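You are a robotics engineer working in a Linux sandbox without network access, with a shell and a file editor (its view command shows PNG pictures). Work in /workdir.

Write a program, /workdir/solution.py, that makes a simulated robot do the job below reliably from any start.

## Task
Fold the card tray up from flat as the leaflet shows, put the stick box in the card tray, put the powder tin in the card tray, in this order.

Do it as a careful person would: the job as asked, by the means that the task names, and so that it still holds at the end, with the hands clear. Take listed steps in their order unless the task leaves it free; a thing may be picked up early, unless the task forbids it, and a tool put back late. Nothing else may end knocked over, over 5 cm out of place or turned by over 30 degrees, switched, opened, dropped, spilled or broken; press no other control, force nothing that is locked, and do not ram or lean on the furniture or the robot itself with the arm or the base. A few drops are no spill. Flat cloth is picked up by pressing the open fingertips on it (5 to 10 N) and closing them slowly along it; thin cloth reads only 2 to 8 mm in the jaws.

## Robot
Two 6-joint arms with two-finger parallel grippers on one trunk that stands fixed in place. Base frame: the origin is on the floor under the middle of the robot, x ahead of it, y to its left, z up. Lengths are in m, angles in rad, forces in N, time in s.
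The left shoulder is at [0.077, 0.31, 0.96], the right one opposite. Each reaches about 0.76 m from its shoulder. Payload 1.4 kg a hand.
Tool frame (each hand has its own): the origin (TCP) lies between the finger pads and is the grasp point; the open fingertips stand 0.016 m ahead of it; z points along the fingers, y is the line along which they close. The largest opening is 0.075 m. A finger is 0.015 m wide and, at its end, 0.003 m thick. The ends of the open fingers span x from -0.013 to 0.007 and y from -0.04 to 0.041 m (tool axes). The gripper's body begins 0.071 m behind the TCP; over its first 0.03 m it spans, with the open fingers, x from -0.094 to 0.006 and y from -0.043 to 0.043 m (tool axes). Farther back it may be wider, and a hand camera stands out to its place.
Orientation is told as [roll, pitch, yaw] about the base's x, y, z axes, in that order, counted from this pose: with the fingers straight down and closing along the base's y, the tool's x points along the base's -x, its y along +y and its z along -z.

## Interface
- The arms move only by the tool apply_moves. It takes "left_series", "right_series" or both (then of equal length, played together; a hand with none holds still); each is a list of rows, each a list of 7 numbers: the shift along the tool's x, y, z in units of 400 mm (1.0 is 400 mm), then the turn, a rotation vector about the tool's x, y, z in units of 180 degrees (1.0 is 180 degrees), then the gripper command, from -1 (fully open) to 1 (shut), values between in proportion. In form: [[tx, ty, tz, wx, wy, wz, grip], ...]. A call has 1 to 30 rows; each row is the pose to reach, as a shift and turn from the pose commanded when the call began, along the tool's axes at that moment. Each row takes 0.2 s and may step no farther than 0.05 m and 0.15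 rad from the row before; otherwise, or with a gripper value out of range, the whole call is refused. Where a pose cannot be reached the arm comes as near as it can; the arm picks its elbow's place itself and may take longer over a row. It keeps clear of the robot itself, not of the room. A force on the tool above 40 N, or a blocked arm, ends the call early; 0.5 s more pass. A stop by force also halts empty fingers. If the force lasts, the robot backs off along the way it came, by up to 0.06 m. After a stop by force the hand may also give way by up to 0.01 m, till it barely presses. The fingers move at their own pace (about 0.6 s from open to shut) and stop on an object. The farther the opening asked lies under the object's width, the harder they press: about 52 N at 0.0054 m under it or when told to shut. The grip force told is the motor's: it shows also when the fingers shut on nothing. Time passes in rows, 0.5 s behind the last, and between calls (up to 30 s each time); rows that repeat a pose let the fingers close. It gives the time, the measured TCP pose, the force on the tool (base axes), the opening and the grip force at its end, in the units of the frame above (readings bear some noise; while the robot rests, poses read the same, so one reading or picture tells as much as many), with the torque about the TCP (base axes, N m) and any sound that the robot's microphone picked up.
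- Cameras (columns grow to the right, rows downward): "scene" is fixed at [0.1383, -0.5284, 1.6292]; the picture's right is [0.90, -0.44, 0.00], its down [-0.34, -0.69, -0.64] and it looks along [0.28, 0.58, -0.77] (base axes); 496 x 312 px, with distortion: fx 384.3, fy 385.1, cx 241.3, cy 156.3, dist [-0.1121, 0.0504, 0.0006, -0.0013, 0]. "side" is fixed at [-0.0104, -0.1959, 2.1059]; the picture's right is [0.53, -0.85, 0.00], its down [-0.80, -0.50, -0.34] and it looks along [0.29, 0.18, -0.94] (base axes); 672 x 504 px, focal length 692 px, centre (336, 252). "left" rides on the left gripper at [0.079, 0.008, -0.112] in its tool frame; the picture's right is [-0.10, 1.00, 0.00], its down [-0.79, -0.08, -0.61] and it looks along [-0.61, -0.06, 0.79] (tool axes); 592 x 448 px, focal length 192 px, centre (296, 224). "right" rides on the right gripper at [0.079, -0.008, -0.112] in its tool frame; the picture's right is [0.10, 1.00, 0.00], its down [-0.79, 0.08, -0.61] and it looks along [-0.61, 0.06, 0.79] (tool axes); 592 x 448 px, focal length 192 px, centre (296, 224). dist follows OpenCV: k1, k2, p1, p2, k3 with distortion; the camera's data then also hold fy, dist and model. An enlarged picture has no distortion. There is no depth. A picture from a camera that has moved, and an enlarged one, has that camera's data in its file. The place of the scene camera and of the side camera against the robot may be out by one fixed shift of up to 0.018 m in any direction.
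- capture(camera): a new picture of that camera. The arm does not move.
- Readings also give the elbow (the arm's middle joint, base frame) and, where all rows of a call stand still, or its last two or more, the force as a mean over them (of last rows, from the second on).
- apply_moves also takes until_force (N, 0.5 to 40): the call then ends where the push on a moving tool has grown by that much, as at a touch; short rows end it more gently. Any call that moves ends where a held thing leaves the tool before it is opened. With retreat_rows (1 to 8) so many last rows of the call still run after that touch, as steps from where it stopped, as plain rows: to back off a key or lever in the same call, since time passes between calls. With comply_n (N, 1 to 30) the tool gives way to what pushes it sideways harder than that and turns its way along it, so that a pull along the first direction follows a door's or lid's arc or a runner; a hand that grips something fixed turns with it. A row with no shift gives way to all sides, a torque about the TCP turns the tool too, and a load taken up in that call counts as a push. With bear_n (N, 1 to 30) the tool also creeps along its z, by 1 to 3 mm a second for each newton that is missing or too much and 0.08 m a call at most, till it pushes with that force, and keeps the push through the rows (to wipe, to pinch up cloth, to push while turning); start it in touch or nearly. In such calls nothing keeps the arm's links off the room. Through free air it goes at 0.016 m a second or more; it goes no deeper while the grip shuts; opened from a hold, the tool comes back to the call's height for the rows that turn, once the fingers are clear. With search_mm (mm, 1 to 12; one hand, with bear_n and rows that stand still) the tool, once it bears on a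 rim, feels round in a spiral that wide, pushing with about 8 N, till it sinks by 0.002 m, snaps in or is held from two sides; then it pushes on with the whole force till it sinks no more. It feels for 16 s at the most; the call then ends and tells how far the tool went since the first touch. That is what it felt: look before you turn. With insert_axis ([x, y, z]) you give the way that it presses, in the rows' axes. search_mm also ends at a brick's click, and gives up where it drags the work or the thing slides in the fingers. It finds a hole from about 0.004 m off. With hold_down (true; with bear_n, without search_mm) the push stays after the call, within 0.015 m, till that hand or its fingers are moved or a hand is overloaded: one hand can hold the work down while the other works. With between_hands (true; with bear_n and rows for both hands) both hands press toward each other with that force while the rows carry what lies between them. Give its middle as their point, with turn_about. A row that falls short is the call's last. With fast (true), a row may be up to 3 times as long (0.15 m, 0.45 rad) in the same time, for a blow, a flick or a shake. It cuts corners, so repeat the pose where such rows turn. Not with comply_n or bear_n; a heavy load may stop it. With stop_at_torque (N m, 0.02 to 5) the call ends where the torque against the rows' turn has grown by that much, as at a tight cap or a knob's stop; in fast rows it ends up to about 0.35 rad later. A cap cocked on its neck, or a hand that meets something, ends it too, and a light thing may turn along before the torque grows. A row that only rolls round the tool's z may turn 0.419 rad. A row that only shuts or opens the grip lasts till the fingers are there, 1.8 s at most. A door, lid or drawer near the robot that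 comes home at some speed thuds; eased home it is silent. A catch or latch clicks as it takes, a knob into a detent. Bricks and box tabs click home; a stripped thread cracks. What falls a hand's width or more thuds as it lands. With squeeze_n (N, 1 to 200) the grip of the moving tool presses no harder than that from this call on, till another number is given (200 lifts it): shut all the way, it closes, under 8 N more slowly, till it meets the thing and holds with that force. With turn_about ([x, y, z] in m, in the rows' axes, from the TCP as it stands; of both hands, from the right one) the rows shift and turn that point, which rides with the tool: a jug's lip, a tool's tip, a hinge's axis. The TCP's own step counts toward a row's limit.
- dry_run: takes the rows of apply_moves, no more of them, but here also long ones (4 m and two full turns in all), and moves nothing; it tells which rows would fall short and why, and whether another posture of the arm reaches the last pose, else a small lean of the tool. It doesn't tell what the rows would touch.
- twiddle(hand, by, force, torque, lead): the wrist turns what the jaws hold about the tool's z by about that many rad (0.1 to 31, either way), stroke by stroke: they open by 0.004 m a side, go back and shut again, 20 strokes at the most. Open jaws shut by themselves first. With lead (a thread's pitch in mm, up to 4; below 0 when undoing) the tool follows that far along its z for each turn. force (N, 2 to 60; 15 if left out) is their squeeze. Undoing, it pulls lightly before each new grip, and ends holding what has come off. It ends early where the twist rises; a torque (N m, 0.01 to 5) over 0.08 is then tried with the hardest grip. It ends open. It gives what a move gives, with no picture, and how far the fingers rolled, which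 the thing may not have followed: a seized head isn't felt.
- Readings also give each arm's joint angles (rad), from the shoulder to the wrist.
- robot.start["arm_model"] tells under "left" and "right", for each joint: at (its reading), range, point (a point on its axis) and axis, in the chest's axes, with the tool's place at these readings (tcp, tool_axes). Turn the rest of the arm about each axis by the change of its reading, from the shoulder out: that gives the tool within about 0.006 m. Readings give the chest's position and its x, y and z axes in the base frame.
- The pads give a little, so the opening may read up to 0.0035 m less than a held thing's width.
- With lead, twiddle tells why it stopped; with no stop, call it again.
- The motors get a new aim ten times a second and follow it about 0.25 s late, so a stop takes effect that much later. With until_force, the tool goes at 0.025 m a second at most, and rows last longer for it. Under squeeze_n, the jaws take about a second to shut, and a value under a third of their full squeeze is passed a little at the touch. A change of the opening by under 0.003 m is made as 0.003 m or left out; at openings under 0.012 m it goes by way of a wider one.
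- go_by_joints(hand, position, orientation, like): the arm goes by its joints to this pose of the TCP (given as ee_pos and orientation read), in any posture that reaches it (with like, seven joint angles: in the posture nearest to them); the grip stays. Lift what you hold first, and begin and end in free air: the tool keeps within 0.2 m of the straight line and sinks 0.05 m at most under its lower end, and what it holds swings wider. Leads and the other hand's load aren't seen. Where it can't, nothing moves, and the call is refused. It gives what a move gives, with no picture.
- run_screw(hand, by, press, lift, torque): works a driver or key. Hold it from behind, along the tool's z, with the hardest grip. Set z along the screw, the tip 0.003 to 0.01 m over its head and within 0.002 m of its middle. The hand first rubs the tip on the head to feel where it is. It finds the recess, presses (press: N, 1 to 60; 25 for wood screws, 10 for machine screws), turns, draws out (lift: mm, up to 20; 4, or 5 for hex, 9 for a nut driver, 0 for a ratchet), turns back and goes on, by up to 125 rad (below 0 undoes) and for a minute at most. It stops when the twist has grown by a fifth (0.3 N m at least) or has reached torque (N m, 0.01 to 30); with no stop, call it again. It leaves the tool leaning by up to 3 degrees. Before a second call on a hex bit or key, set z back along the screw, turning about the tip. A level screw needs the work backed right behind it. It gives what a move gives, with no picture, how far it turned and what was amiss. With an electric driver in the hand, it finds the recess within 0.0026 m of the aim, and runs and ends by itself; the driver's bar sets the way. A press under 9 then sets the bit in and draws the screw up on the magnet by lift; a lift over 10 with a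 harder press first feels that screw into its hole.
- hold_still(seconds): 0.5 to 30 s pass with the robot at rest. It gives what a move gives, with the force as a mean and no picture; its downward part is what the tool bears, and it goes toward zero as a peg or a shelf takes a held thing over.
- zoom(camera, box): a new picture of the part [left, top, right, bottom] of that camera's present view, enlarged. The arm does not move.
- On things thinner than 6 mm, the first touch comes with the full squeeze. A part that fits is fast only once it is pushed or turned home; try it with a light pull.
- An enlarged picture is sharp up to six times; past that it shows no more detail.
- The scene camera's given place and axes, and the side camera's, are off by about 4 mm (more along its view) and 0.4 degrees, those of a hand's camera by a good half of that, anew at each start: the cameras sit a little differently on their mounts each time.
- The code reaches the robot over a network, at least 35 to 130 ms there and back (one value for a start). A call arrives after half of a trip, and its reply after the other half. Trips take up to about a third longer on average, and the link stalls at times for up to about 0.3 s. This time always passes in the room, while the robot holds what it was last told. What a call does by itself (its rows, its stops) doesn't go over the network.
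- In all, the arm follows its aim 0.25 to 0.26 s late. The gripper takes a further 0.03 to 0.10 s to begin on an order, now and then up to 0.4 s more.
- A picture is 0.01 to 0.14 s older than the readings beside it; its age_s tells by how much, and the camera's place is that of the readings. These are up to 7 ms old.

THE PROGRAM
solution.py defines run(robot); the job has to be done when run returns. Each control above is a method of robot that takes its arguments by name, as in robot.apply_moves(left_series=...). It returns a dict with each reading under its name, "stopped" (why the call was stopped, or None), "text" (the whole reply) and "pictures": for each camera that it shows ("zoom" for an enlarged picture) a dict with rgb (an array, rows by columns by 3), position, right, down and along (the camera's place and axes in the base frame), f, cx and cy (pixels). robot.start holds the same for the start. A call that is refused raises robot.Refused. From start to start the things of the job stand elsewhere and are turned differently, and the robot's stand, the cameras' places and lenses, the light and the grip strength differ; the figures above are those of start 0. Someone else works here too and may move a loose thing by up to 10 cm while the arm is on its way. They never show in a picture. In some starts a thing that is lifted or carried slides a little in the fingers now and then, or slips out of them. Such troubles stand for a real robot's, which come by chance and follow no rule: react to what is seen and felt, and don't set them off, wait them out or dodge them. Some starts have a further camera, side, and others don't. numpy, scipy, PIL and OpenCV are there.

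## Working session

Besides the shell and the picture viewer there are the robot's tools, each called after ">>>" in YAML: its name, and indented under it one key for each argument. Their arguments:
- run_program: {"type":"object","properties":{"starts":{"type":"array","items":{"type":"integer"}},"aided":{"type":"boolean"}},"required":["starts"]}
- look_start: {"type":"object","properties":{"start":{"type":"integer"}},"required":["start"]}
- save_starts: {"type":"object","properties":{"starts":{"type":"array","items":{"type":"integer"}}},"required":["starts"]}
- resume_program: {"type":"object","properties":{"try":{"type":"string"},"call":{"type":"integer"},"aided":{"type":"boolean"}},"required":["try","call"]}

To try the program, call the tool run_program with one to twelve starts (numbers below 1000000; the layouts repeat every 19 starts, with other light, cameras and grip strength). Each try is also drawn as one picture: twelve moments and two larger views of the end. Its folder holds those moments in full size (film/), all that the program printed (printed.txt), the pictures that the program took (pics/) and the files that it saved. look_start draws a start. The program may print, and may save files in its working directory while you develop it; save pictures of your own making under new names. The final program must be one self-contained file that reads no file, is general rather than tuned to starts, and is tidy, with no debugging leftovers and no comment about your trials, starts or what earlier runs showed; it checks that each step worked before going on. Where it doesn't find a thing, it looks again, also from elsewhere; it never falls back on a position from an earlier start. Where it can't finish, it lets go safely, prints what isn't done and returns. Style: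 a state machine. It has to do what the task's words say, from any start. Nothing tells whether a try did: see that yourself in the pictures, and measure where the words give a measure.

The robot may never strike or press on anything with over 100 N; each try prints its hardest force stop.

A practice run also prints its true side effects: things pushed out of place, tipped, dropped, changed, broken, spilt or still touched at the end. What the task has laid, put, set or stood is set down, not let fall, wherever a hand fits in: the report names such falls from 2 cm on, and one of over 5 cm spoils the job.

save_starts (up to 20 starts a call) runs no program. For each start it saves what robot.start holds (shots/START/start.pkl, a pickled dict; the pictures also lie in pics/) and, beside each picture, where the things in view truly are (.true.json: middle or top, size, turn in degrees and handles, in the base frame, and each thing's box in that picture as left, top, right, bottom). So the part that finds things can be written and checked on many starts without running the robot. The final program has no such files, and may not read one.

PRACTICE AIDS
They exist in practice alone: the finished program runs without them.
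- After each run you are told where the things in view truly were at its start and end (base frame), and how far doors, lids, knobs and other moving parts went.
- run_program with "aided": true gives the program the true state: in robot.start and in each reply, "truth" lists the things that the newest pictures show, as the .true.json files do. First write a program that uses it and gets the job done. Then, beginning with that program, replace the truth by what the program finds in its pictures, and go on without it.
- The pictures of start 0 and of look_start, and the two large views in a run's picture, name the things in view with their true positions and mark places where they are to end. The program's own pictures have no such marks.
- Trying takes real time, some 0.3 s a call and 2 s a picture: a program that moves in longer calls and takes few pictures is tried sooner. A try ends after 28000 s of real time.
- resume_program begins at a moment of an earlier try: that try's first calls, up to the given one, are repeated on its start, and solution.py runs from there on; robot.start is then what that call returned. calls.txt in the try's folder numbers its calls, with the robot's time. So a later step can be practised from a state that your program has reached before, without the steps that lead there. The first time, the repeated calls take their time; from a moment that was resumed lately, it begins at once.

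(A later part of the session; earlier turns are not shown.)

```bash
cd /workdir && cat src/e_job.py
```

```text
# ---------------------------------------------------------------------------------- the hands

CRAMPED = -12


class Hands:
    """Carries out plans: one hand pins or holds the tray while the other makes a stroke."""

    def __init__(self, arms, world, eyes):
        self.arms, self.world, self.eyes = arms, world, eyes
        self.holder = self.hold = None

    def goal(self, hand, way):
        return goal_of(self.world.tray, way, self.eyes.error(hand, goal_of(self.world.tray, way)))

    def move(self, hand, ways):
        arms, rows = self.arms, []
        for number, way in enumerate(ways, 1):
            rows += arms.line(rows[-1] if rows else arms.goal[hand], self.goal(hand, way), way.pace)
            if way.wait or number == len(ways):
                arms.play(hand, rows)
                rows = []
            if way.wait:
                arms.call('hold_still', seconds=way.wait)

    @staticmethod
    def parking(hand):
        return Goal(vec(0.28, -0.34 * END[hand], 0.94), stance(-30 * END[hand]), 0)

    def lookouts(self, hand):
        """Poses from which the hand's camera overlooks the table; the last one lies beside the tray."""
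        side = vec(1, -END[hand], 1)
        yield Goal(side * (0.27, 0.17, 1.0), DOWN, OPEN)
        yield Goal(side * (0.35, 0.2, 1.0), stance(0, -12 * U), 0)
        yield Goal(side * (0.37, 0.36, 1.0), stance(0, -12 * U), 0)
        yield Goal(self.world.tray.pos * (0.7, 1, 1) + side * (0.12, 0.28, 0.21), stance(0, -20 * U), 0)

    def room(self, hand, q, opening):
        """How freely, in mm, an arm would stand at these joint angles, with the other one where it is."""
        other, balls = self.arms.goal[OTHER[hand]], arm_balls(hand, q, opening)
        standing = arm_balls(OTHER[hand], joints(OTHER[hand], other.pos, other.rot), other.opening)
        return np.minimum(self.world.room(q, balls, self.world.obstacles()), 1000 * arm_gap(balls, standing))

    def travel(self, hand, goal):
        """Through free air, by the joints: straight there if that is clear, else higher or by the parking place."""
        start, park, routes = self.arms.goal[hand], self.parking(hand), []
        raised = [g._replace(pos=g.pos + 0.04 * Z) for g in (start, goal)]
        for via in ([], raised, [park], [raised[0], park, raised[1]]):
            knots = [within_range(joints(hand, g.pos, g.rot)) for g in (start, *via, goal)]
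            q = np.vstack([np.linspace(a, b, math.ceil(np.linalg.norm(b - a) / 0.07) + 2)[1:]
                           for a, b in zip(knots, knots[1:])])
            room = self.room(hand, q, goal.opening)
            routes.append((room.min(), q))
            if room.min() >= min(room[0], room[-1], ROOMY) - 2:
                break
        q = max(routes, key=lambda route: route[0])[1]
        self.arms.play(hand, [Goal(pos, rot, goal.opening) for pos, rot in zip(*limbs(hand, q)[2:])])
        self.arms.anchor(hand)

    def park(self, hand):
        self.arms.squeeze[hand] = FIRM
        if math.dist(self.arms.goal[hand].pos, self.parking(hand).pos) > 0.001:
            self.travel(hand, self.parking(hand))

    def height(self, hand):
        return 1000 * (self.arms.goal[hand].pos - self.world.tray.pos)[2] + self.eyes.error(hand)[2]

    def let_go(self, hand, aside=0 * Z):
        """Eases off, sets down and releases what it holds, rises clear of the walls and parks."""
        arms = self.arms
        if hand == self.holder:
            self.holder = self.hold = None
        arms.nudge(hand)
        if arms.holds(hand) and arms.opening(hand) > 18:
            with contextlib.suppress(Trouble):
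                arms.nudge(hand, Z * min(0, 20 - self.height(hand)), pace=4)
        if arms.holds(hand):
            arms.nudge(hand, aside, min(OPEN, arms.opening(hand) + 48 + 2 * np.linalg.norm(aside)), 4)
            arms.call('hold_still', seconds=0.5)
        with contextlib.suppress(Trouble):
            arms.nudge(hand, Z * max(0, 105 - self.height(hand)))
        self.park(hand)

    def unpin(self):
        if self.holder:
            self.let_go(self.holder)
            self.eyes.expect()

    def pin(self, hand, way):
        if hand != self.holder or not same_hold(way, self.hold):
            self.unpin()
            self.park(OTHER[hand])
            gripping = way.at[2] > 20
            light = way._replace(force=0 * Z, opening=50 if gripping else way.opening, pace=12)
            self.hover(hand, light._replace(at=way.at * vec(1, 1, 0) + 85 * Z))
            if gripping:
                self.move(hand, [light, light._replace(opening=0, wait=0.5)])
                if not self.arms.holds(hand):
                    raise Trouble('the fingers missed the wall')
            else:
                self.move(hand, [light._replace(at=way.at + 12 * Z), light._replace(pace=2)])
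                way = way._replace(at=way.at + self.arms.held_up(hand))
            self.eyes.expect()
        self.holder, self.hold = hand, way
        self.move(hand, [way])

    def hover(self, hand, way):
        """Goes to a way in free air, and follows the tray till it is seen to lie as thought."""
        tray = self.world.tray
        for _ in range(4):
            self.travel(hand, self.goal(hand, way))
            self.eyes.look(hand)
            if math.dist(tray.pos, self.world.tray.pos) > 0.03:
                break
            if math.dist(self.goal(hand, way).pos, self.arms.goal[hand].pos) < 0.008:
                return
        raise Trouble('the tray is not where it was')

    def begin(self, plan):
        """Pins the tray and brings the working hand to its stroke's second way. Gives that hand."""
        if plan.room < CRAMPED:
            raise Trouble('there is no room for the hands')
        if plan.pin:
            self.pin(OTHER[plan.hand], plan.pin)
        else:
            self.unpin()
            self.park(OTHER[plan.hand])
        self.hover(plan.hand, plan.ways[0])
        self.move(plan.hand, plan.ways[:2])
        self.eyes.look(plan.hand)
        return plan.hand

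    def work(self, plan):
        self.move(self.begin(plan), plan.ways[2:])

    def inspect(self, hand):
        """Takes a thorough look at the tray from before its end, as near the middle as the other arm allows."""
        def merit(way):
            room = self.room(hand, joints(hand, *self.goal(hand, way)[:2]), 0)
            return min(room, ROOMY) - (abs(way.at[0]) + way.at[1] + way.at[2]) / 20

        ways = [Way(vec(END[hand] * u, v, z), stance(90, -lean * V), 0) for u in (60, 90, 120, 150, 190, 230)
                for v, lean in ((-55, 18), (0, 12), (50, 4)) for z in (145, 200)]
        self.travel(hand, self.goal(hand, max(ways, key=merit)))
        self.eyes.look(hand, thoroughly=True)
        self.park(hand)

    def check(self, hand, folds):
        """Sees whether a stroke has left these folds."""
        self.eyes.expect(folds)
        self.inspect(hand)


# ---------------------------------------------------------------------------------- the job

class Job:
    """A state machine: each state is a method, and what is seen after it decides on the next."""

    TRIES = 6

    def __init__(self, robot):
        self.arms, self.world = Arms(robot), World()
        self.eyes = Eyes(self.arms, self.world)
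        self.hands = Hands(self.arms, self.world, self.eyes)
        self.cleared, self.seated, self.attempt = set(), set(), 0

    def run(self):
        state, visits = self.next_state(), Counter()
        while state and visits[state] < self.TRIES * (4 if state == (self.recover,) else 1):
            self.attempt = visits[state]
            visits[state] += 1
            try:
                state[0](*state[1:])
                state = self.next_state()
            except Trouble as trouble:
                print(f'{state[0].__name__}: {trouble}')
                state = (self.recover,)
        self.finish()

    def varied(self, *values):
        """A step that has to be done again is done a little differently."""
        return values[self.attempt % len(values)]

    def next_state(self):
        world, folds = self.world, self.world.folds
        if world.bench is None:
            return self.survey,
        if not world.folded():
            for name in world.in_the_way(world.bench):
                if name not in self.cleared:
                    return self.clear_away, name
            if min(folds['wall', -1], folds['wall', 1]) < 12:
                return self.crease_walls,
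            if world.off_bench() > 40:
                return self.move_tray,
        for sv in (-1, 1):
            if folds['wall', sv] < 74:
                return self.fold_wall, sv
        for su in (1, -1):
            if not world.latched(su):
                for sv in (-1, 1):
                    if folds['ear', su, sv] < (74 if folds['outer', su] < 30 else 60):
                        return self.fold_ear, su, sv
                return (self.raise_end if folds['outer', su] < 30 else self.roll_end), su
            if su not in self.seated:
                return self.seat_end, su
        if not world.packed(BOX) or not world.packed(TIN) and world.packing_place(TIN).pos[0] > 66:
            return self.pack, BOX
        return None if world.packed(TIN) else (self.pack, TIN)

    def survey(self):
        """Finds the blank, the leaflet, the table's edges and the two things, and chooses where to fold."""
        arms, world, eyes = self.arms, self.world, self.eyes
        sights = []
        for lookouts in zip(*map(self.hands.lookouts, HANDS)):
            for hand, lookout in zip(HANDS, lookouts):
                arms.play(hand, arms.line(arms.goal[hand], lookout, 30))
            sights += [eyes.look(hand) for hand in HANDS]
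            if len(sights) > 2:
                world.things[LEAFLET], world.rims = find_leaflet(sights, world.tray)[1], find_rims(sights, world.tray)
                if all(eyes.locate(name, sights, 0.6) for name in SIZES):
                    return world.choose_bench()
        raise Trouble('the box or the tin is not to be seen')

    def clear_away(self, name):
        self.carry(name, self.world.in_tray(self.world.free_place(name, self.world.bench)[1]))
        self.cleared.add(name)

    def crease_walls(self):
        """Lifts the blank against one pinned wall and lays it down by the other, which creases both."""
        world, hands = self.world, self.hands
        plans = {sv: world.plan(lift_strokes(sv, self.varied(8, 8, 11, 6)), WALL_PINS[-sv], [lifted_floor(world.tray, sv)])
                 for sv in world.stiff_walls() if lift_gap(world.tray, sv) > 0.005 - 0.003 * self.attempt}
        sv = max(plans, key=lambda side: plans[side].score, default=None)
        if sv is None or plans[sv].room < 0 and math.dist(world.tray.pos, world.lifting_place().pos) > 0.025:
            return self.slide_blank()
        hand, ways = plans[sv].hand, plans[sv].ways
        hands.move(hands.begin(plans[sv]), ways[2:4])
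        table = self.arms.held_up(hand)
        hands.move(hand, [way._replace(at=way.at + table) for way in ways[4:]])
        self.eyes.expect({('wall', sv): 0, ('wall', -sv): 0})
        if not self.arms.holds(hand):
            raise Trouble('the edge slipped off the finger')
        hands.unpin()
        grip = ways[-1]._replace(force=0 * Z, wait=0)
        hinge = vec(grip.at[0], -sv * FLOOR_V, 30)
        hands.move(hand, [grip._replace(at=hinge + 2 * FLOOR_V * swung(sv * V, Z, angle)) for angle in (35, 20, 0)])
        self.eyes.expect({('wall', sv): 90, ('wall', -sv): 28}, 15)
        self.drag(hand, sv, 50)

    def slide_blank(self):
        world, place = self.world, self.world.lifting_place()
        plan = world.plan(slide_strokes(world.in_tray(place).pos))
        self.hands.work(plan)
        world.tray = between(world.tray, place, 0.8)
        self.eyes.expect(slide=30)
        self.hands.check(plan.hand, {})

    def move_tray(self):
        plan = self.world.plan(drag_strokes(self.world.folds))
        sv = int(np.sign(plan.ways[-1].at[1]))
        rest = self.world.folds['wall', sv]
        self.hands.work(plan)
        self.eyes.expect({('wall', sv): 90}, 15)
        if not self.arms.holds(plan.hand):
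            raise Trouble('the fingers missed the wall')
        self.drag(plan.hand, sv, rest)

    def drag(self, hand, sv, rest):
        """Slides the tray to the bench by the wall in this hand, which will spring back to `rest`."""
        arms, world, eyes = self.arms, self.world, self.eyes
        self.hands.inspect(OTHER[hand])
        for _ in range(3):
            start, held, rows = world.tray, arms.goal[hand], []
            bench = world.bench._replace(pos=world.bench.pos * (1, 1, 0) + start.pos * Z)
            for share in np.linspace(0, 1, math.ceil(world.off_bench() / 8) + 1)[1:]:
                place = between(start, bench, share)
                spin = place.rot @ start.rot.T
                goal = Goal(place.pos + spin @ (held.pos - start.pos), spin @ held.rot, 0)
                q = joints(hand, goal.pos, goal.rot)
                if own_room(q, arm_balls(hand, q, 0)) < 2:
                    break
                rows.append((goal, place))
            if len(rows) < 3:
                break
            world.tray = rows[-1][1]
            eyes.expect(slide=20)
            arms.play(hand, [goal for goal, _ in rows])
            self.hands.inspect(OTHER[hand])
        self.hands.let_go(hand, (90 - rest) / 2.2 * sv * world.tray.rot[:, 1])
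        self.hands.check(hand, {('wall', sv): rest})

    def fold_wall(self, sv):
        world = self.world
        swept = [block for angle in (90, 115, 145) for block in panel_blocks(world.tray, world.folds | {('wall', sv): angle}).values()]
        plan = world.plan(wall_strokes(sv, world.folds), FLOOR_PINS, swept)
        self.hands.work(plan)
        self.hands.check(plan.hand, {('wall', sv): 85, ('ear', -1, sv): -10, ('ear', 1, sv): -10})

    def fold_ear(self, su, sv):
        angle = self.world.wall_angle()
        strokes = ear_strokes(su, sv, self.world.folds | {('wall', sv): angle}, 148)
        plan = self.world.plan(strokes, wall_grips([sv], angle), held=self.hands.hold)
        self.hands.work(plan)
        self.hands.check(plan.hand, {('ear', su, sv): 86})

    def raise_end(self, su):
        """The holding hand tips the tray a little, so that a finger gets under the flat end flap."""
        hands = self.hands
        plan = self.world.plan(raise_strokes(su), wall_grips((-1, 1), self.world.wall_angle()), held=hands.hold)
        hand = hands.begin(plan)
        level, tip, pivot = plan.pin._replace(force=0 * Z, pace=6), turn(-su * V * math.radians(4)), -su * FLOOR_U * U
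        hands.move(OTHER[hand], [level, level._replace(at=pivot + tip @ (level.at - pivot) + 12 * Z, stance=tip @ level.stance)])
        hands.move(hand, plan.ways[2:3])
        hands.move(OTHER[hand], [level, plan.pin])
        hands.move(hand, plan.ways[3:])
        hands.check(hand, dict(zip(FLAPS[su], (50, 17, 2))))

    def roll_end(self, su):
        """After the pinch, the fingers slide down the double wall in a light grip, which sinks the tabs."""
        hands = self.hands
        plan = self.world.plan(roll_strokes(su, self.world.folds), wall_grips((-1, 1), 90), held=hands.hold)
        hand, pinch, clicks = plan.hand, plan.ways[-1]._replace(wait=0.5), self.arms.clicks
        self.seated.discard(su)
        hands.work(plan)
        self.arms.squeeze[hand] = GENTLE
        hands.move(hand, [pinch, pinch._replace(force=-10 * Z), pinch._replace(force=-15 * Z)])
        hands.let_go(hand)
        hands.check(hand, dict(zip(FLAPS[su], (90, 82, 97) if self.arms.clicks > clicks else (52, 55, 60))))

    def seat_end(self, su):
        plan = self.world.plan(seat_strokes(su))
        self.hands.work(plan)
        self.hands.check(plan.hand, {})
        self.seated.add(su)

    def pack(self, name):
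        self.carry(name, self.world.packing_place(name))

    def carry(self, name, end):
        """Picks a thing up once it is seen to lie under the hand, sets it down and looks for it there."""
        arms, world, eyes, hands = self.arms, self.world, self.eyes, self.hands
        hands.unpin()
        for _ in range(5):
            plan = world.plan(carry_strokes(name, world.in_tray(world.things[name]), end), touched=[name])
            hand, above = plan.hand, hands.goal(plan.hand, plan.ways[0])
            if plan.room < CRAMPED:
                raise Trouble(f'the {name} is out of reach')
            if math.dist(above.pos, arms.goal[hand].pos) < 0.012:
                break
            hands.park(OTHER[hand])
            hands.travel(hand, above)
            self.seek(name, hand)
        else:
            raise Trouble(f'the {name} does not stay in one place')
        arms.squeeze[hand] = GENTLE
        hands.move(hand, plan.ways[:3])
        if arms.opening(hand) < 15:
            raise Trouble(f'the fingers missed the {name}')
        hands.move(hand, plan.ways[3:4])
        hands.travel(hand, hands.goal(hand, plan.ways[4]))
        if world.folded():
            eyes.look(hand)
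        thing = world.things[name]
        world.things[name] = Block(world.tray.pos + world.tray.rot @ end.pos / 1000 + thing.half * Z, world.tray.rot @ end.rot, thing.half)
        hands.move(hand, plan.ways[4:])
        self.seek(name, hand)
        hands.park(hand)

    def seek(self, name, hand):
        """Looks for a thing from where this hand is, then with both hands from the lookouts."""
        view = self.eyes.view(hand)
        if any(self.eyes.locate(name, [(view, view.camera(self.eyes.error(hand)))], span) for span in (0.025, 0.13)):
            return
        sights = []
        for lookouts in zip(*map(self.hands.lookouts, HANDS)):
            for each, lookout in zip(HANDS, lookouts):
                self.hands.travel(each, lookout._replace(opening=0))
            sights += [self.eyes.look(each) for each in HANDS]
            if self.eyes.locate(name, sights, 0.5):
                return
        raise Trouble(f'the {name} is not to be seen')

    def recover(self):
        """Frees both hands, the working one first, and looks at the tray afresh."""
        if self.world.bench is not None:
            for hand in sorted(HANDS, key=lambda each: each == self.hands.holder):
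                self.hands.let_go(hand)
            fast = self.world.fast_folds()
            self.eyes.expect({hinge: angle for hinge, angle in self.world.folds.items() if not fast.get(hinge)}, 15)
            for hand in HANDS:
                self.hands.inspect(hand)

    def finish(self):
        for hand in HANDS * (self.world.bench is not None):
            with contextlib.suppress(Trouble):
                self.hands.let_go(hand)
        undone = [f'the {name} is not in the tray' for name in SIZES if name not in self.world.things or not self.world.packed(name)]
        undone = ['the tray is not folded'] * (not self.world.folded()) + undone
        print('Not done: ' + '; '.join(undone) if undone else 'Done.')


def run(robot):
    Job(robot).run()
```

```bash
cd /workdir && cat src/d_sight.py
```

```text
# ---------------------------------------------------------------------------------- pictures

def sample(image, pixels):
    """The image's two channels at these pixels; NaN outside it."""
    count = pixels.size // 2
    grid = np.resize(np.clip(pixels, -1e4, 1e4).astype(np.float32), (count // 1024 + 1, 1024, 2))
    found = cv2.remap(image, grid, None, cv2.INTER_LINEAR, borderValue=(np.nan,) * 4)
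    return found.reshape(-1, 2)[:count].reshape(pixels.shape)


class View:
    """A picture from a hand's camera, as logarithms of brightness and warmth; NaN where an arm is."""

    def __init__(self, picture, tip, mount=0 * Z, covers=()):
        self.rgb, self.tip = picture['rgb'], tip
        self.focal, self.centre = picture['f'], vec(picture['cx'], picture['cy']) - 0.5
        axes = np.stack([picture[axis] for axis in ('right', 'down', 'along')], 1)
        self.read = Frame(picture['position'] + mount, Rotation.from_matrix(axes).as_matrix())
        red, green, blue = cv2.split(cv2.GaussianBlur(self.rgb.astype(np.float32), (0, 0), 0.6) + 12)
        self.tones = cv2.merge([np.log((red + green + blue) / 3 + 40), np.log((0.7 * red + 0.3 * green) / blue)])
        mask = np.zeros(red.shape, np.uint8)
        for points in covers:
            points = points[(points - self.read.pos) @ self.read.rot[:, 2] > 0.02]
            if len(points) > 2:
                cv2.fillConvexPoly(mask, cv2.convexHull(self.pixels(self.read, points).astype(np.int32)), 1)
        self.tones[mask > 0] = np.nan

    def camera(self, error, frame=BASE):
        """Where the camera truly is, in that frame."""
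        spin = turn(np.radians(error[3:]))
        pos = self.tip + error[:3] / 1000 + spin @ (self.read.pos - self.tip)
        return Frame((pos - frame.pos) @ frame.rot, frame.rot.T @ spin @ self.read.rot)

    def pixels(self, camera, points):
        local = (points - camera.pos) @ camera.rot
        return local[..., :2] / np.maximum(local[..., 2:], 1e-4) * self.focal + self.centre

    def at(self, camera, points):
        return sample(self.tones, self.pixels(camera, points))


# ---------------------------------------------------------------------------------- finding outlines

# Points on an outline (mm), the way out at each, and a judge of the tones inside less those outside.
# Where the outline faces the camera, which the judge is told too, it lies `drop` mm lower.
Pattern = namedtuple('Pattern', 'points outward judge drop', defaults=(0,))


def any_step(difference, _=None):
    size = np.hypot(difference[..., 0], difference[..., 1])
    return size / (size + 0.12)


def step_of(brighter, warmer):
    return lambda difference, _=None: np.clip(difference @ (brighter, warmer), -1, 1)


def lines(judge, count, *sides):
    return Pattern(np.vstack([np.linspace(start, end, count) for start, end, _ in sides]),
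                   np.repeat([outward for _, _, outward in sides], count, 0), judge)


def dark_box(difference, _):
    """Both long sides have to be darker and bluer than the ground; either end may bear a bright band."""
    marks = step_of(-1, -2)(difference)
    return np.hstack([np.minimum(marks[:, :8], marks[:, 8:16])] * 2 + [abs(marks[:, 16:]) / 2])


def lidded_tin(difference, facing):
    """The lid has to show all the way round, brighter than its skirt; under that come a warm label and the foot."""
    (lid, skirt, foot), near = np.split(difference, 3, 1), facing[:, :30]
    lid = np.maximum(step_of(8, 0)(lid), np.where(near, -1, any_step(lid)))
    lid = np.min([np.roll(lid, by, 1) for by in (0, 10, 20)], 0)
    return np.hstack([lid, lid, np.where(near, np.minimum(step_of(-3, -10)(skirt), 2 * any_step(foot)), np.nan)])


BOX, TIN, LEAFLET = 'stick box', 'powder tin', 'leaflet'
SIZES = {BOX: vec(105, 36, 22), TIN: vec(44, 44, 44)}
LEAFLET_SIZE, LEAFLET_UP = vec(420, 6, 328), swung(Z, V, 35)
AROUND = np.array([swung(U, V, angle) for angle in range(0, 360, 12)] * 3)
TOPS = {BOX: lines(dark_box, 4, *[((u, sv * 18, 22), (u + 33, sv * 18, 22), sv * V) for sv in (-1, 1) for u in (-38, 5)],
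                   *[((su * 52.5, -14, 22), (su * 52.5, 14, 22), su * U) for su in (-1, 1)])._replace(drop=22),
        TIN: Pattern(22 * AROUND + 44 * Z, AROUND, lidded_tin, np.repeat([0, 12, 44], 30))}
OPEN_FINGERS = lines(any_step, 8, *[(vec(*start) * (1, side, 1), vec(*end) * (1, side, 1), V) for side in (-1, 1) for start, end in (
    ((5, 40.5, 14), (5, 44.4, -8)), ((2.8, 37.4, 16), (-12, 38.5, 16)), ((-14, 38.6, 13), (-26, 38.4, -4)))])
LEAFLET_FOOT = lines(step_of(7, -4), 10, (-200 * U, -10 * U, -V), (10 * U, 200 * U, -V),
                     *[(su * 210 * U + 10 * LEAFLET_UP, su * 210 * U + 120 * LEAFLET_UP, su * U) for su in (-1, 1)])
CONVINCING = {BOX: 0.15, TIN: 0.22}
WITHIN_REACH = vec(0.46, 0, 0.74)
TABLE_RIM = lines(step_of(0, -5), 40, (-300 * U, 300 * U, V))


def grid(middle, step, *spans):
    return middle + np.stack(np.meshgrid(*(np.arange(-span, span + step / 2, step) for span in spans)), -1).reshape(-1, 3)


def search(sights, pattern, places, yaws, width):
    """For each yaw the score and frame of the place where the pattern fits best; the best of them first."""
    found = []
    for yaw in yaws:
        points, outward = places[:, None] + pattern.points @ yawed(yaw).T / 1000, pattern.outward @ yawed(yaw).T / 1000
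        marks = []
        for view, camera in sights:
            facing = ((camera.pos - points) * outward).sum(-1) > 0
            rim = points - (pattern.drop * facing)[..., None] * Z / 1000
            inside, outside = (view.pixels(camera, rim + way * outward) for way in (-width, width))
            blur = 0.7 * unit(outside - inside)
            marks.append(pattern.judge(sample(view.tones, inside - blur) - sample(view.tones, outside + blur), facing))
        marks = np.hstack(marks)
        scores = np.nansum(marks, 1) / (np.isfinite(marks).sum(1) + len(pattern.points) / 2)
        found.append((scores.max(), Frame(places[scores.argmax()], yawed(yaw))))
    return sorted(found, key=lambda entry: -entry[0])


def find_mount(view, tool):
    """How far, in tool axes, the camera sits from its given place, judged by the open fingers."""
    shift = 0 * Z
    for step in (0.001, 0.0002):
        shifts = grid(shift, step, *[8 * step] * 3)
        shift = search([(view, view.camera(NO_ERROR, tool))], OPEN_FINGERS, shifts, [0], 0.25)[0][1].pos
    return -shift


def find_thing(sight, name, places):
    """How well the box or the tin was seen, and its block."""
    _, near = search([sight], TOPS[name], places, range(0, 180, 15) if name == BOX else [0], 4)[0]
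    yaws = heading(near.rot[:, 0]) + np.arange(-10, 11, 2) if name == BOX else [0]
    score, foot = search([sight], TOPS[name], grid(near.pos, 0.001, 0.014, 0.014, 0), yaws, 1.5)[0]
    return score, Block(foot.pos + SIZES[name] * Z / 2000, foot.rot, SIZES[name] / 2000)


def find_leaflet(sights, tray):
    """The leaflet leans behind the blank."""
    places = grid(tray.pos + 0.25 * U, 0.012, 0.2, 0.3, 0)
    score, foot = search(sights, LEAFLET_FOOT, places, range(-144, -35, 3), 9)[0]
    return score, Block(foot.pos + foot.rot @ LEAFLET_UP * LEAFLET_SIZE[2] / 2000,
                        foot.rot @ np.stack([U, np.cross(LEAFLET_UP, U), LEAFLET_UP], 1), LEAFLET_SIZE / 2000)


def find_rims(sights, tray):
    """Those of the table's front and side edges that are in sight, as frames whose v points off the table."""
    def rim(yaw):
        return search(sights, TABLE_RIM, tray.pos + np.outer(np.arange(0.08, 0.7, 0.005), yawed(yaw) @ V), [yaw], 6)[0]

    tables = [[rim(yaw + side) for side in (0, 90, 180)] for yaw in range(-50, 51)]
    return [frame for score, frame in max(tables, key=lambda table: sum(score for score, _ in table)) if score > 0.15]


# ---------------------------------------------------------------------------------- following the tray

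# Short pieces of the tray's edges. Each is a band between two `rims`, which are one line at a crease.
Edges = namedtuple('Edges', 'rims along outward panel fluted')
Match = namedtuple('Match', 'seen rims pixels normal offsets strength worth')
PIECE = 0.009
NAMES = list(panels(dict.fromkeys(HINGES, 0)))
CUT_SIDES = {'wall': (1,), 'ear': (1, 2, 3, 4, 5), 'outer': (0, 2), 'inner': (0, 1, 2)}


def tray_edges(folds):
    rows = []

    def add(start, end, across, outward, tabs=False, fluted=False):
        count = round(math.dist(start, end) / PIECE)
        middles = start + np.outer((np.arange(count) + 0.5) / count, end - start)
        middles += tabs * 0.0032 * np.outer(abs(abs(middles[:, 1]) - 0.035) < 0.013, outward)
        rows.append(np.hstack([middles + across, middles - across,
                               np.tile([*(end - start) / count, *outward, NAMES.index(name), fluted], (count, 1))]))

    for name, (corners, axes) in panels(folds).items():
        ahead, hinge, normal = axes.T
        for side in CUT_SIDES.get(name[0], ()):
            start, end = corners[side], corners[(side + 1) % len(corners)]
            step, tabs = unit(end - start) @ axes, (name[0], side) == ('inner', 1)
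            add(start, end, normal * CARD / 2000, hinge * step[0] - ahead * step[1], tabs, side < 3 and not tabs)
        if name in folds:
            half = min(folds[name], 120) / 2
            for depth in (1 / math.cos(math.radians(half)), -1):
                shift = swung(normal, ahead, half) * depth * CARD / 2000
                add(corners[0] + shift, corners[1 if name[0] == 'ear' else 3] + shift, 0 * Z, 0 * Z)
        else:
            for su, sv in itertools.product((-1, 1), repeat=2):
                add(vec(su * 102.3, sv * 21.3, CARD) / 1000, vec(su * 102.3, sv * 49.2, CARD) / 1000, 0.0023 * U, Z)
    rows = np.vstack(rows)
    return Edges(rows[:, :6].reshape(-1, 2, 3), rows[:, 6:9], rows[:, 9:12], rows[:, 12].astype(int), rows[:, 13] > 0)


def behind_card(points, eye, sheets, reach):
    """Which rays from the eye meet one of the sheets before `reach` times the way to the points."""
    hidden, rays = np.zeros(len(points), bool), points - eye
    for corners, axes in sheets:
        share = (corners[0] - eye) @ axes[:, 2] / (rays @ axes[:, 2] + 1e-12)
        hits, outline = (eye + rays * share[:, None]) @ axes[:, :2], corners @ axes[:, :2]
        outward = (np.roll(outline, -1, 0) - outline) @ [[0, 1], [-1, 0]]
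        hidden |= (share > 0) & (share < reach) & (hits @ outward.T < (outline * outward).sum(1)).all(1)
    return hidden


def edges_from(eye, folds):
    """The tray's edges from there: the rims that show, a way across, which are in sight and which are outline."""
    edges, sheets = tray_edges(folds), panels(folds).values()
    rays = edges.rims.mean(1) - eye
    nearer = np.linalg.norm(edges.rims - eye, axis=2).argmin(1)
    rims = np.stack([nearer, np.where((edges.outward * rays).sum(1) < 0, 1 - nearer, nearer)], 1)
    edges = edges._replace(rims=np.take_along_axis(edges.rims, rims[..., None], 1))
    points, across = edges.rims.mean(1) - 0.001 * unit(rays), unit(np.cross(edges.along, rays))
    bent = np.array([folds.get(name, 0) > 25 for name in NAMES])[edges.panel]
    shown = (edges.outward.any(1) | bent) & ~behind_card(points, eye, sheets, 1)
    before, beyond = (behind_card(points + way * across, eye, sheets, 9) for way in (-0.005, 0.005))
    return edges, rims, across * np.where(beyond, -1, 1)[:, None], shown, before != beyond


def match_edges(view, camera, folds, reach):
    """For each piece in sight, how much the picture looks like it at offsets of up to `reach` pixels."""
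    edges, rims, across, shown, outline = edges_from(camera.pos, folds)
    seen = np.flatnonzero(shown & np.isfinite(view.at(camera, edges.rims.mean(1))[:, 0]))
    ends, along = edges.rims[seen], edges.along[seen]
    line = view.pixels(camera, ends.mean(1)[:, None] + along[:, None] * np.linspace(-0.4, 0.4, 5)[:, None])
    pixels, normal = line[:, 2], unit((across[seen] @ camera.rot)[:, :2])
    half = np.minimum(abs(((view.pixels(camera, ends[:, 0]) - pixels) * normal).sum(1)), 5)
    offsets = np.arange(-reach - 9, reach + 9.1, 0.5)
    patch = sample(view.tones, line[:, :, None] + offsets[:, None] * normal[:, None, None])
    profile, flutes = patch.mean(1), patch[:, :, 18:-18, 0].var(1)
    if not len(seen):
        raise Trouble('the tray is out of sight')

    def at(shift):
        columns = np.arange(18, len(offsets) - 18) + 2 * shift[:, None]
        return sample(profile, np.stack(np.broadcast_arrays(columns, np.arange(len(seen))[:, None]), -1))

    strength = sum(any_step((at(rim + 0.8) - at(rim - 0.8)) * (1, 1.5)) for rim in (-half, half)) / 2
    cooler = (at(-half - 2.5) - at(half + 2.5))[..., 1] / 0.25
    strength *= np.where(outline[seen, None], np.clip(0.4 + cooler, 0.1, 1), np.clip(1.6 - abs(cooler), 0.3, 1))
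    strength = np.maximum(strength, ((half > 1.5) & edges.fluted[seen])[:, None] * flutes / (flutes + 0.02))
    # Pieces that fall on one another in the picture share their say.
    apart, run = pixels - pixels[:, None], (line[:, 4] - line[:, 0]) / 0.8
    overlap = (np.maximum(1 - abs(apply(apart, run)) / (run ** 2).sum(1)[:, None], 0)
               * np.exp(-(apply(apart, normal) / (2.5 + half + half[:, None])) ** 2) * (normal @ normal.T) ** 4)
    worth = np.minimum(np.linalg.norm(run, axis=1) / 8, 1.5) / overlap.sum(1)
    return Match(seen, rims[seen], pixels, normal, offsets[18:-18], np.nan_to_num(strength), worth)


class Fit:
    """Fits the arms' faults (36), the tray's place (4) and its folds to a view, given their covariance.

    `link` takes these unknowns to what the view depends on: the hand's error (6), the place and the folds.
    """

    def __init__(self, view, error, link, tray, folds, doubt):
        self.view, self.error, self.link, self.tray, self.folds, self.doubt = view, error, link, tray, folds, doubt
        self.change = np.zeros(len(doubt))

    def state(self, more=0):
        change = self.link @ self.change + more
        return (self.error + change[:6], Frame(self.tray.pos + change[6:9] / 1000, yawed(change[9]) @ self.tray.rot),
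                {hinge: self.folds[hinge] + step for hinge, step in zip(HINGES, change[10:])})

    def match(self, reach, angles=()):
        error, tray, folds = self.state()
        return match_edges(self.view, self.view.camera(error, tray), folds | dict(angles), reach)

    def rate(self, reach, angles=()):
        match = self.match(reach, angles)
        return (np.minimum(match.strength.max(1), 0.6) - 0.27) @ match.worth

    def slopes(self, match):
        """Pixels that each piece moves sideways for a unit of each unknown."""
        columns, rims = [], tray_edges(self.state()[2]).rims
        for index, nudge in enumerate(np.eye(len(self.link)) / 100):
            error, tray, folds = self.state(nudge)
            moved = tray_edges(folds).rims if index >= 10 else rims
            pixels = self.view.pixels(self.view.camera(error, tray), moved[match.seen[:, None], match.rims].mean(1))
            columns.append(100 * ((pixels - match.pixels) * match.normal).sum(1))
        return np.stack(columns, 1) @ self.link

    def refine(self, reaches=(28, 12, 5)):
        """Each round starts from several guesses, draws each to the nearest edges and keeps the best."""
        prior, spread = np.linalg.inv(self.doubt), np.linalg.cholesky(self.doubt).T
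        for reach in reaches:
            match = self.match(reach)
            slopes = self.slopes(match)
            peaks = match.strength * (match.strength >= cv2.dilate(match.strength, np.ones((1, 7))))
            order = np.argsort(-peaks)[:, :reach // 3 + 2]
            offsets, peaks = match.offsets[order], np.minimum(np.take_along_axis(peaks, order, 1), 0.6)
            steps = np.random.default_rng(0).normal(size=(2 * reach, len(prior))) @ spread * reach / 28
            steps[0] = 0
            for blur in np.geomspace(reach / 3, max(reach / 12, 0.8), 12):
                weights = peaks ** 4 * np.exp(-((offsets - (steps @ slopes.T)[..., None]) / blur) ** 2 / 2)
                weights *= match.worth[:, None] / (weights.sum(2, keepdims=True) + 0.015)
                information = slopes.T * weights.sum(2)[:, None] @ slopes / (2 + blur ** 2) + prior
                pull = (weights * offsets).sum(2) @ slopes / (2 + blur ** 2) - self.change @ prior
                steps = np.linalg.solve(information, pull[..., None])[..., 0]
            changes = self.change + steps
            best = np.argmax(weights.sum((1, 2)) - (changes @ prior * changes).sum(1) / 4)
            self.change = changes[best]
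        match = self.match(1)
        self.doubt_left = np.linalg.inv((information[best] + information[best].T) / 2)
        self.found, self.panel = match.strength.max(1) > 0.33, tray_edges(self.folds).panel[match.seen]
        self.score = self.rate(1)
        return self

    def scan(self, hinges, trials, margin):
        """Tries other angles for these hinges. Those far from the present ones have to win by the margin."""
        trials = [dict(zip(hinges, np.ravel(angles))) for angles in trials]
        free = np.r_[np.zeros(40), [hinge in hinges for hinge in HINGES]]
        doubt, rivals = self.doubt + np.diag(64 * free), [(self.score, self)]
        scores = vec(*(self.rate(4, angles) for angles in trials)) - self.rate(4)
        for index in np.argsort(-scores)[:min(3, sum(scores > 0))]:
            rival = Fit(self.view, self.error, self.link, self.tray, self.folds | trials[index], doubt)
            rival.change = self.change * (1 - free)
            folds = rival.refine((10, 5)).state()[2]
            leap = sum(abs(folds[hinge] - self.folds[hinge]) for hinge in hinges)
            rivals.append((rival.score - np.interp(leap, (10, 40), (0.4, margin)), rival))
        return max(rivals, key=lambda entry: entry[0])[1]

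    def pieces(self, names):
        return np.isin(self.panel, [NAMES.index(name) for name in names])

    def lost(self, names):
        """Whether these panels are in sight but not where they are thought to be."""
        found = self.found[self.pieces(names)]
        return len(found) > 5 and found.mean() < 0.55


def likely_places(view, error, tray, folds, span, turns):
    """Places round the tray's last one where its outline parts warm card from cool table."""
    edges, _, across, shown, outline = edges_from(view.camera(error, tray).pos, folds)
    pieces = np.flatnonzero(shown & outline)[::2]
    pattern = Pattern(1000 * edges.rims[pieces].mean(1), across[pieces], step_of(0, 5))
    yaws = heading(tray.rot[:, 0]) + np.arange(-turns, turns + 1, 4)
    return [place for _, place in search([(view, view.camera(error))], pattern, grid(tray.pos, 0.01, span, span, 0), yaws, 8)[:3]]


class Eyes:
    """Keeps the world, and each hand's error against its readings, up to date from the hands' cameras."""

    PASSING = vec(2, 2, 2, 0.6, 0.6, 0.5)
    FAULTS = np.r_[PASSING, 8, 8, 8, 1, 1, 1, 0.7, 0.7, 0.7, 2, 2, 2]
    CREEP = vec(0.7, 0.7, 0.1, 0.3, *[2] * len(HINGES))
    ADRIFT = vec(15, 15, 0, 5, *[4] * len(HINGES))
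    MARGINS = {'wall': 2.5, 'ear': 1.2, 'outer': 2.5}
    TRIALS = {'wall': range(0, 112, 3), 'ear': range(-15, 112, 3),
              'outer': [(outer, bend / 2, bend / 2) for outer in range(0, 91, 5) for bend in range(0, 181, 10)]}

    def __init__(self, arms, world):
        self.arms, self.world = arms, world
        self.faults, self.mount, self.unseen = np.zeros(36), {}, set()
        self.doubt = np.diag(np.r_[self.FAULTS, self.FAULTS, 30, 30, 10, 8, np.zeros(len(HINGES))] ** 2)

    def error(self, hand, pose=None):
        """How far the fingertips lie off their reading, at that pose or where they are."""
        return fault_slopes(hand, *(pose or self.arms.pose(hand))[:2]) @ self.faults

    def view(self, hand):
        arms = self.arms
        picture, tool = arms.call('capture', camera=hand)['pictures'][hand], Frame(*arms.pose(hand))
        tip = tool.pos + tool.rot @ TIP / 1000
        if hand not in self.mount:
            self.mount[hand] = find_mount(View(picture, tip), tool)
        own, other = (arm_covers(each, joints(each, *arms.pose(each)), arms.opening(each), margin)
                      for each, margin in ((hand, 0.006), (OTHER[hand], 0.008)))
        return View(picture, tip, tool.rot @ self.mount[hand], own[:4] + other)

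    def expect(self, folds=(), slide=4):
        """Notes what a stroke should have done, and that it may have slid the tray by so many mm."""
        self.world.folds.update(folds)
        self.unseen.update(folds)
        self.doubt += np.diag(np.r_[np.zeros(36), slide, slide, 0, slide / 3, [7 * (hinge in folds) for hinge in HINGES]] ** 2)

    def look(self, hand, thoroughly=False):
        """Finds the tray anew; a thorough look also finds folds that are far off. Gives the view and its camera."""
        world, view = self.world, self.view(hand)
        passing = np.arange(6) + 18 * HANDS.index(hand)
        self.faults[passing] = self.doubt[passing] = self.doubt[:, passing] = 0
        self.doubt[passing, passing] = self.PASSING ** 2
        error, link = self.error(hand), block_diag(fault_slopes(hand, *self.arms.pose(hand)), np.eye(len(self.CREEP)))
        stiff = vec(1, 1, 1, 1, *(0.1 if hinge in world.fast_folds() else 1 for hinge in HINGES))

        def fits(places, spread):
            doubt = self.doubt + np.diag(np.r_[np.zeros(36), spread * stiff] ** 2)
            return [Fit(view, error, link, place, world.folds, doubt).refine() for place in places]

        if world.tray is None:
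            rivals = fits(likely_places(view, error, Frame(WITHIN_REACH, yawed(-90)), world.folds, 0.28, 48), self.CREEP)
        else:
            fit, = fits([world.tray], self.CREEP)
            lost = fit.found.mean() < 0.75 or self.doubt[36, 36] > 200
            rivals = fits([world.tray] + (likely_places(view, error, world.tray, world.folds, 0.13, 24) if lost else []), self.ADRIFT)
            rivals = [fit] + [rival for rival in rivals if rival.score > fit.score + 3]
        fit = max(rivals, key=lambda rival: rival.score)
        for part in PARTS if thoroughly else ():
            fit = self.find_fold(fit, part)
        if fit.found.mean() < 0.5:
            raise Trouble(f'the {hand} camera does not find the tray')
        _, world.tray, world.folds = fit.state()
        world.folds.update(world.fast_folds())
        self.faults, self.doubt = self.faults + fit.change[:36], fit.doubt_left
        return view, view.camera(self.error(hand))

    def find_fold(self, fit, part):
        kind, angle = part[0][0], fit.folds[part[0]]
        if part[0] in self.unseen:
            fit = fit.scan(part, self.TRIALS[kind], self.MARGINS[kind])
        elif fit.lost(part) and angle > 15:
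            fit = fit.scan(part, self.TRIALS[kind], 2 * self.MARGINS[kind])
        elif kind == 'wall' and angle > 50:
            fit = fit.scan(part, angle + np.arange(-12, 13, 3), 1)
        if fit.found[fit.pieces(part)].sum() > 6:
            self.unseen -= set(part)
        return fit

    def locate(self, name, sights, span):
        """Finds the box or the tin within `span` of where it was, or of the tray. Tells whether it did."""
        world = self.world
        middle = world.things.get(name, world.tray).pos * (1, 1, 0) + world.tray.pos * Z
        places = grid(middle, 0.008 if name == BOX else 0.005, span, span, 0)
        free = (world.on_table(places) > -0.02) & (world.before_leaflet(places) > 0.01) & (abs(places[:, 0] - 0.52) < 0.34)
        if name == TIN:
            free &= block_gap(places, world.things[BOX]) > 0.015
        found = [(*find_thing(sight, name, places[free]), sight[1]) for sight in sights]
        score, block = max(((score - math.dist(camera.pos, block.pos) / 3, block) for score, block, camera in found),
                           key=lambda entry: entry[0])
        if score > CONVINCING[name]:
            world.things[name] = block
        return score > CONVINCING[name]
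```

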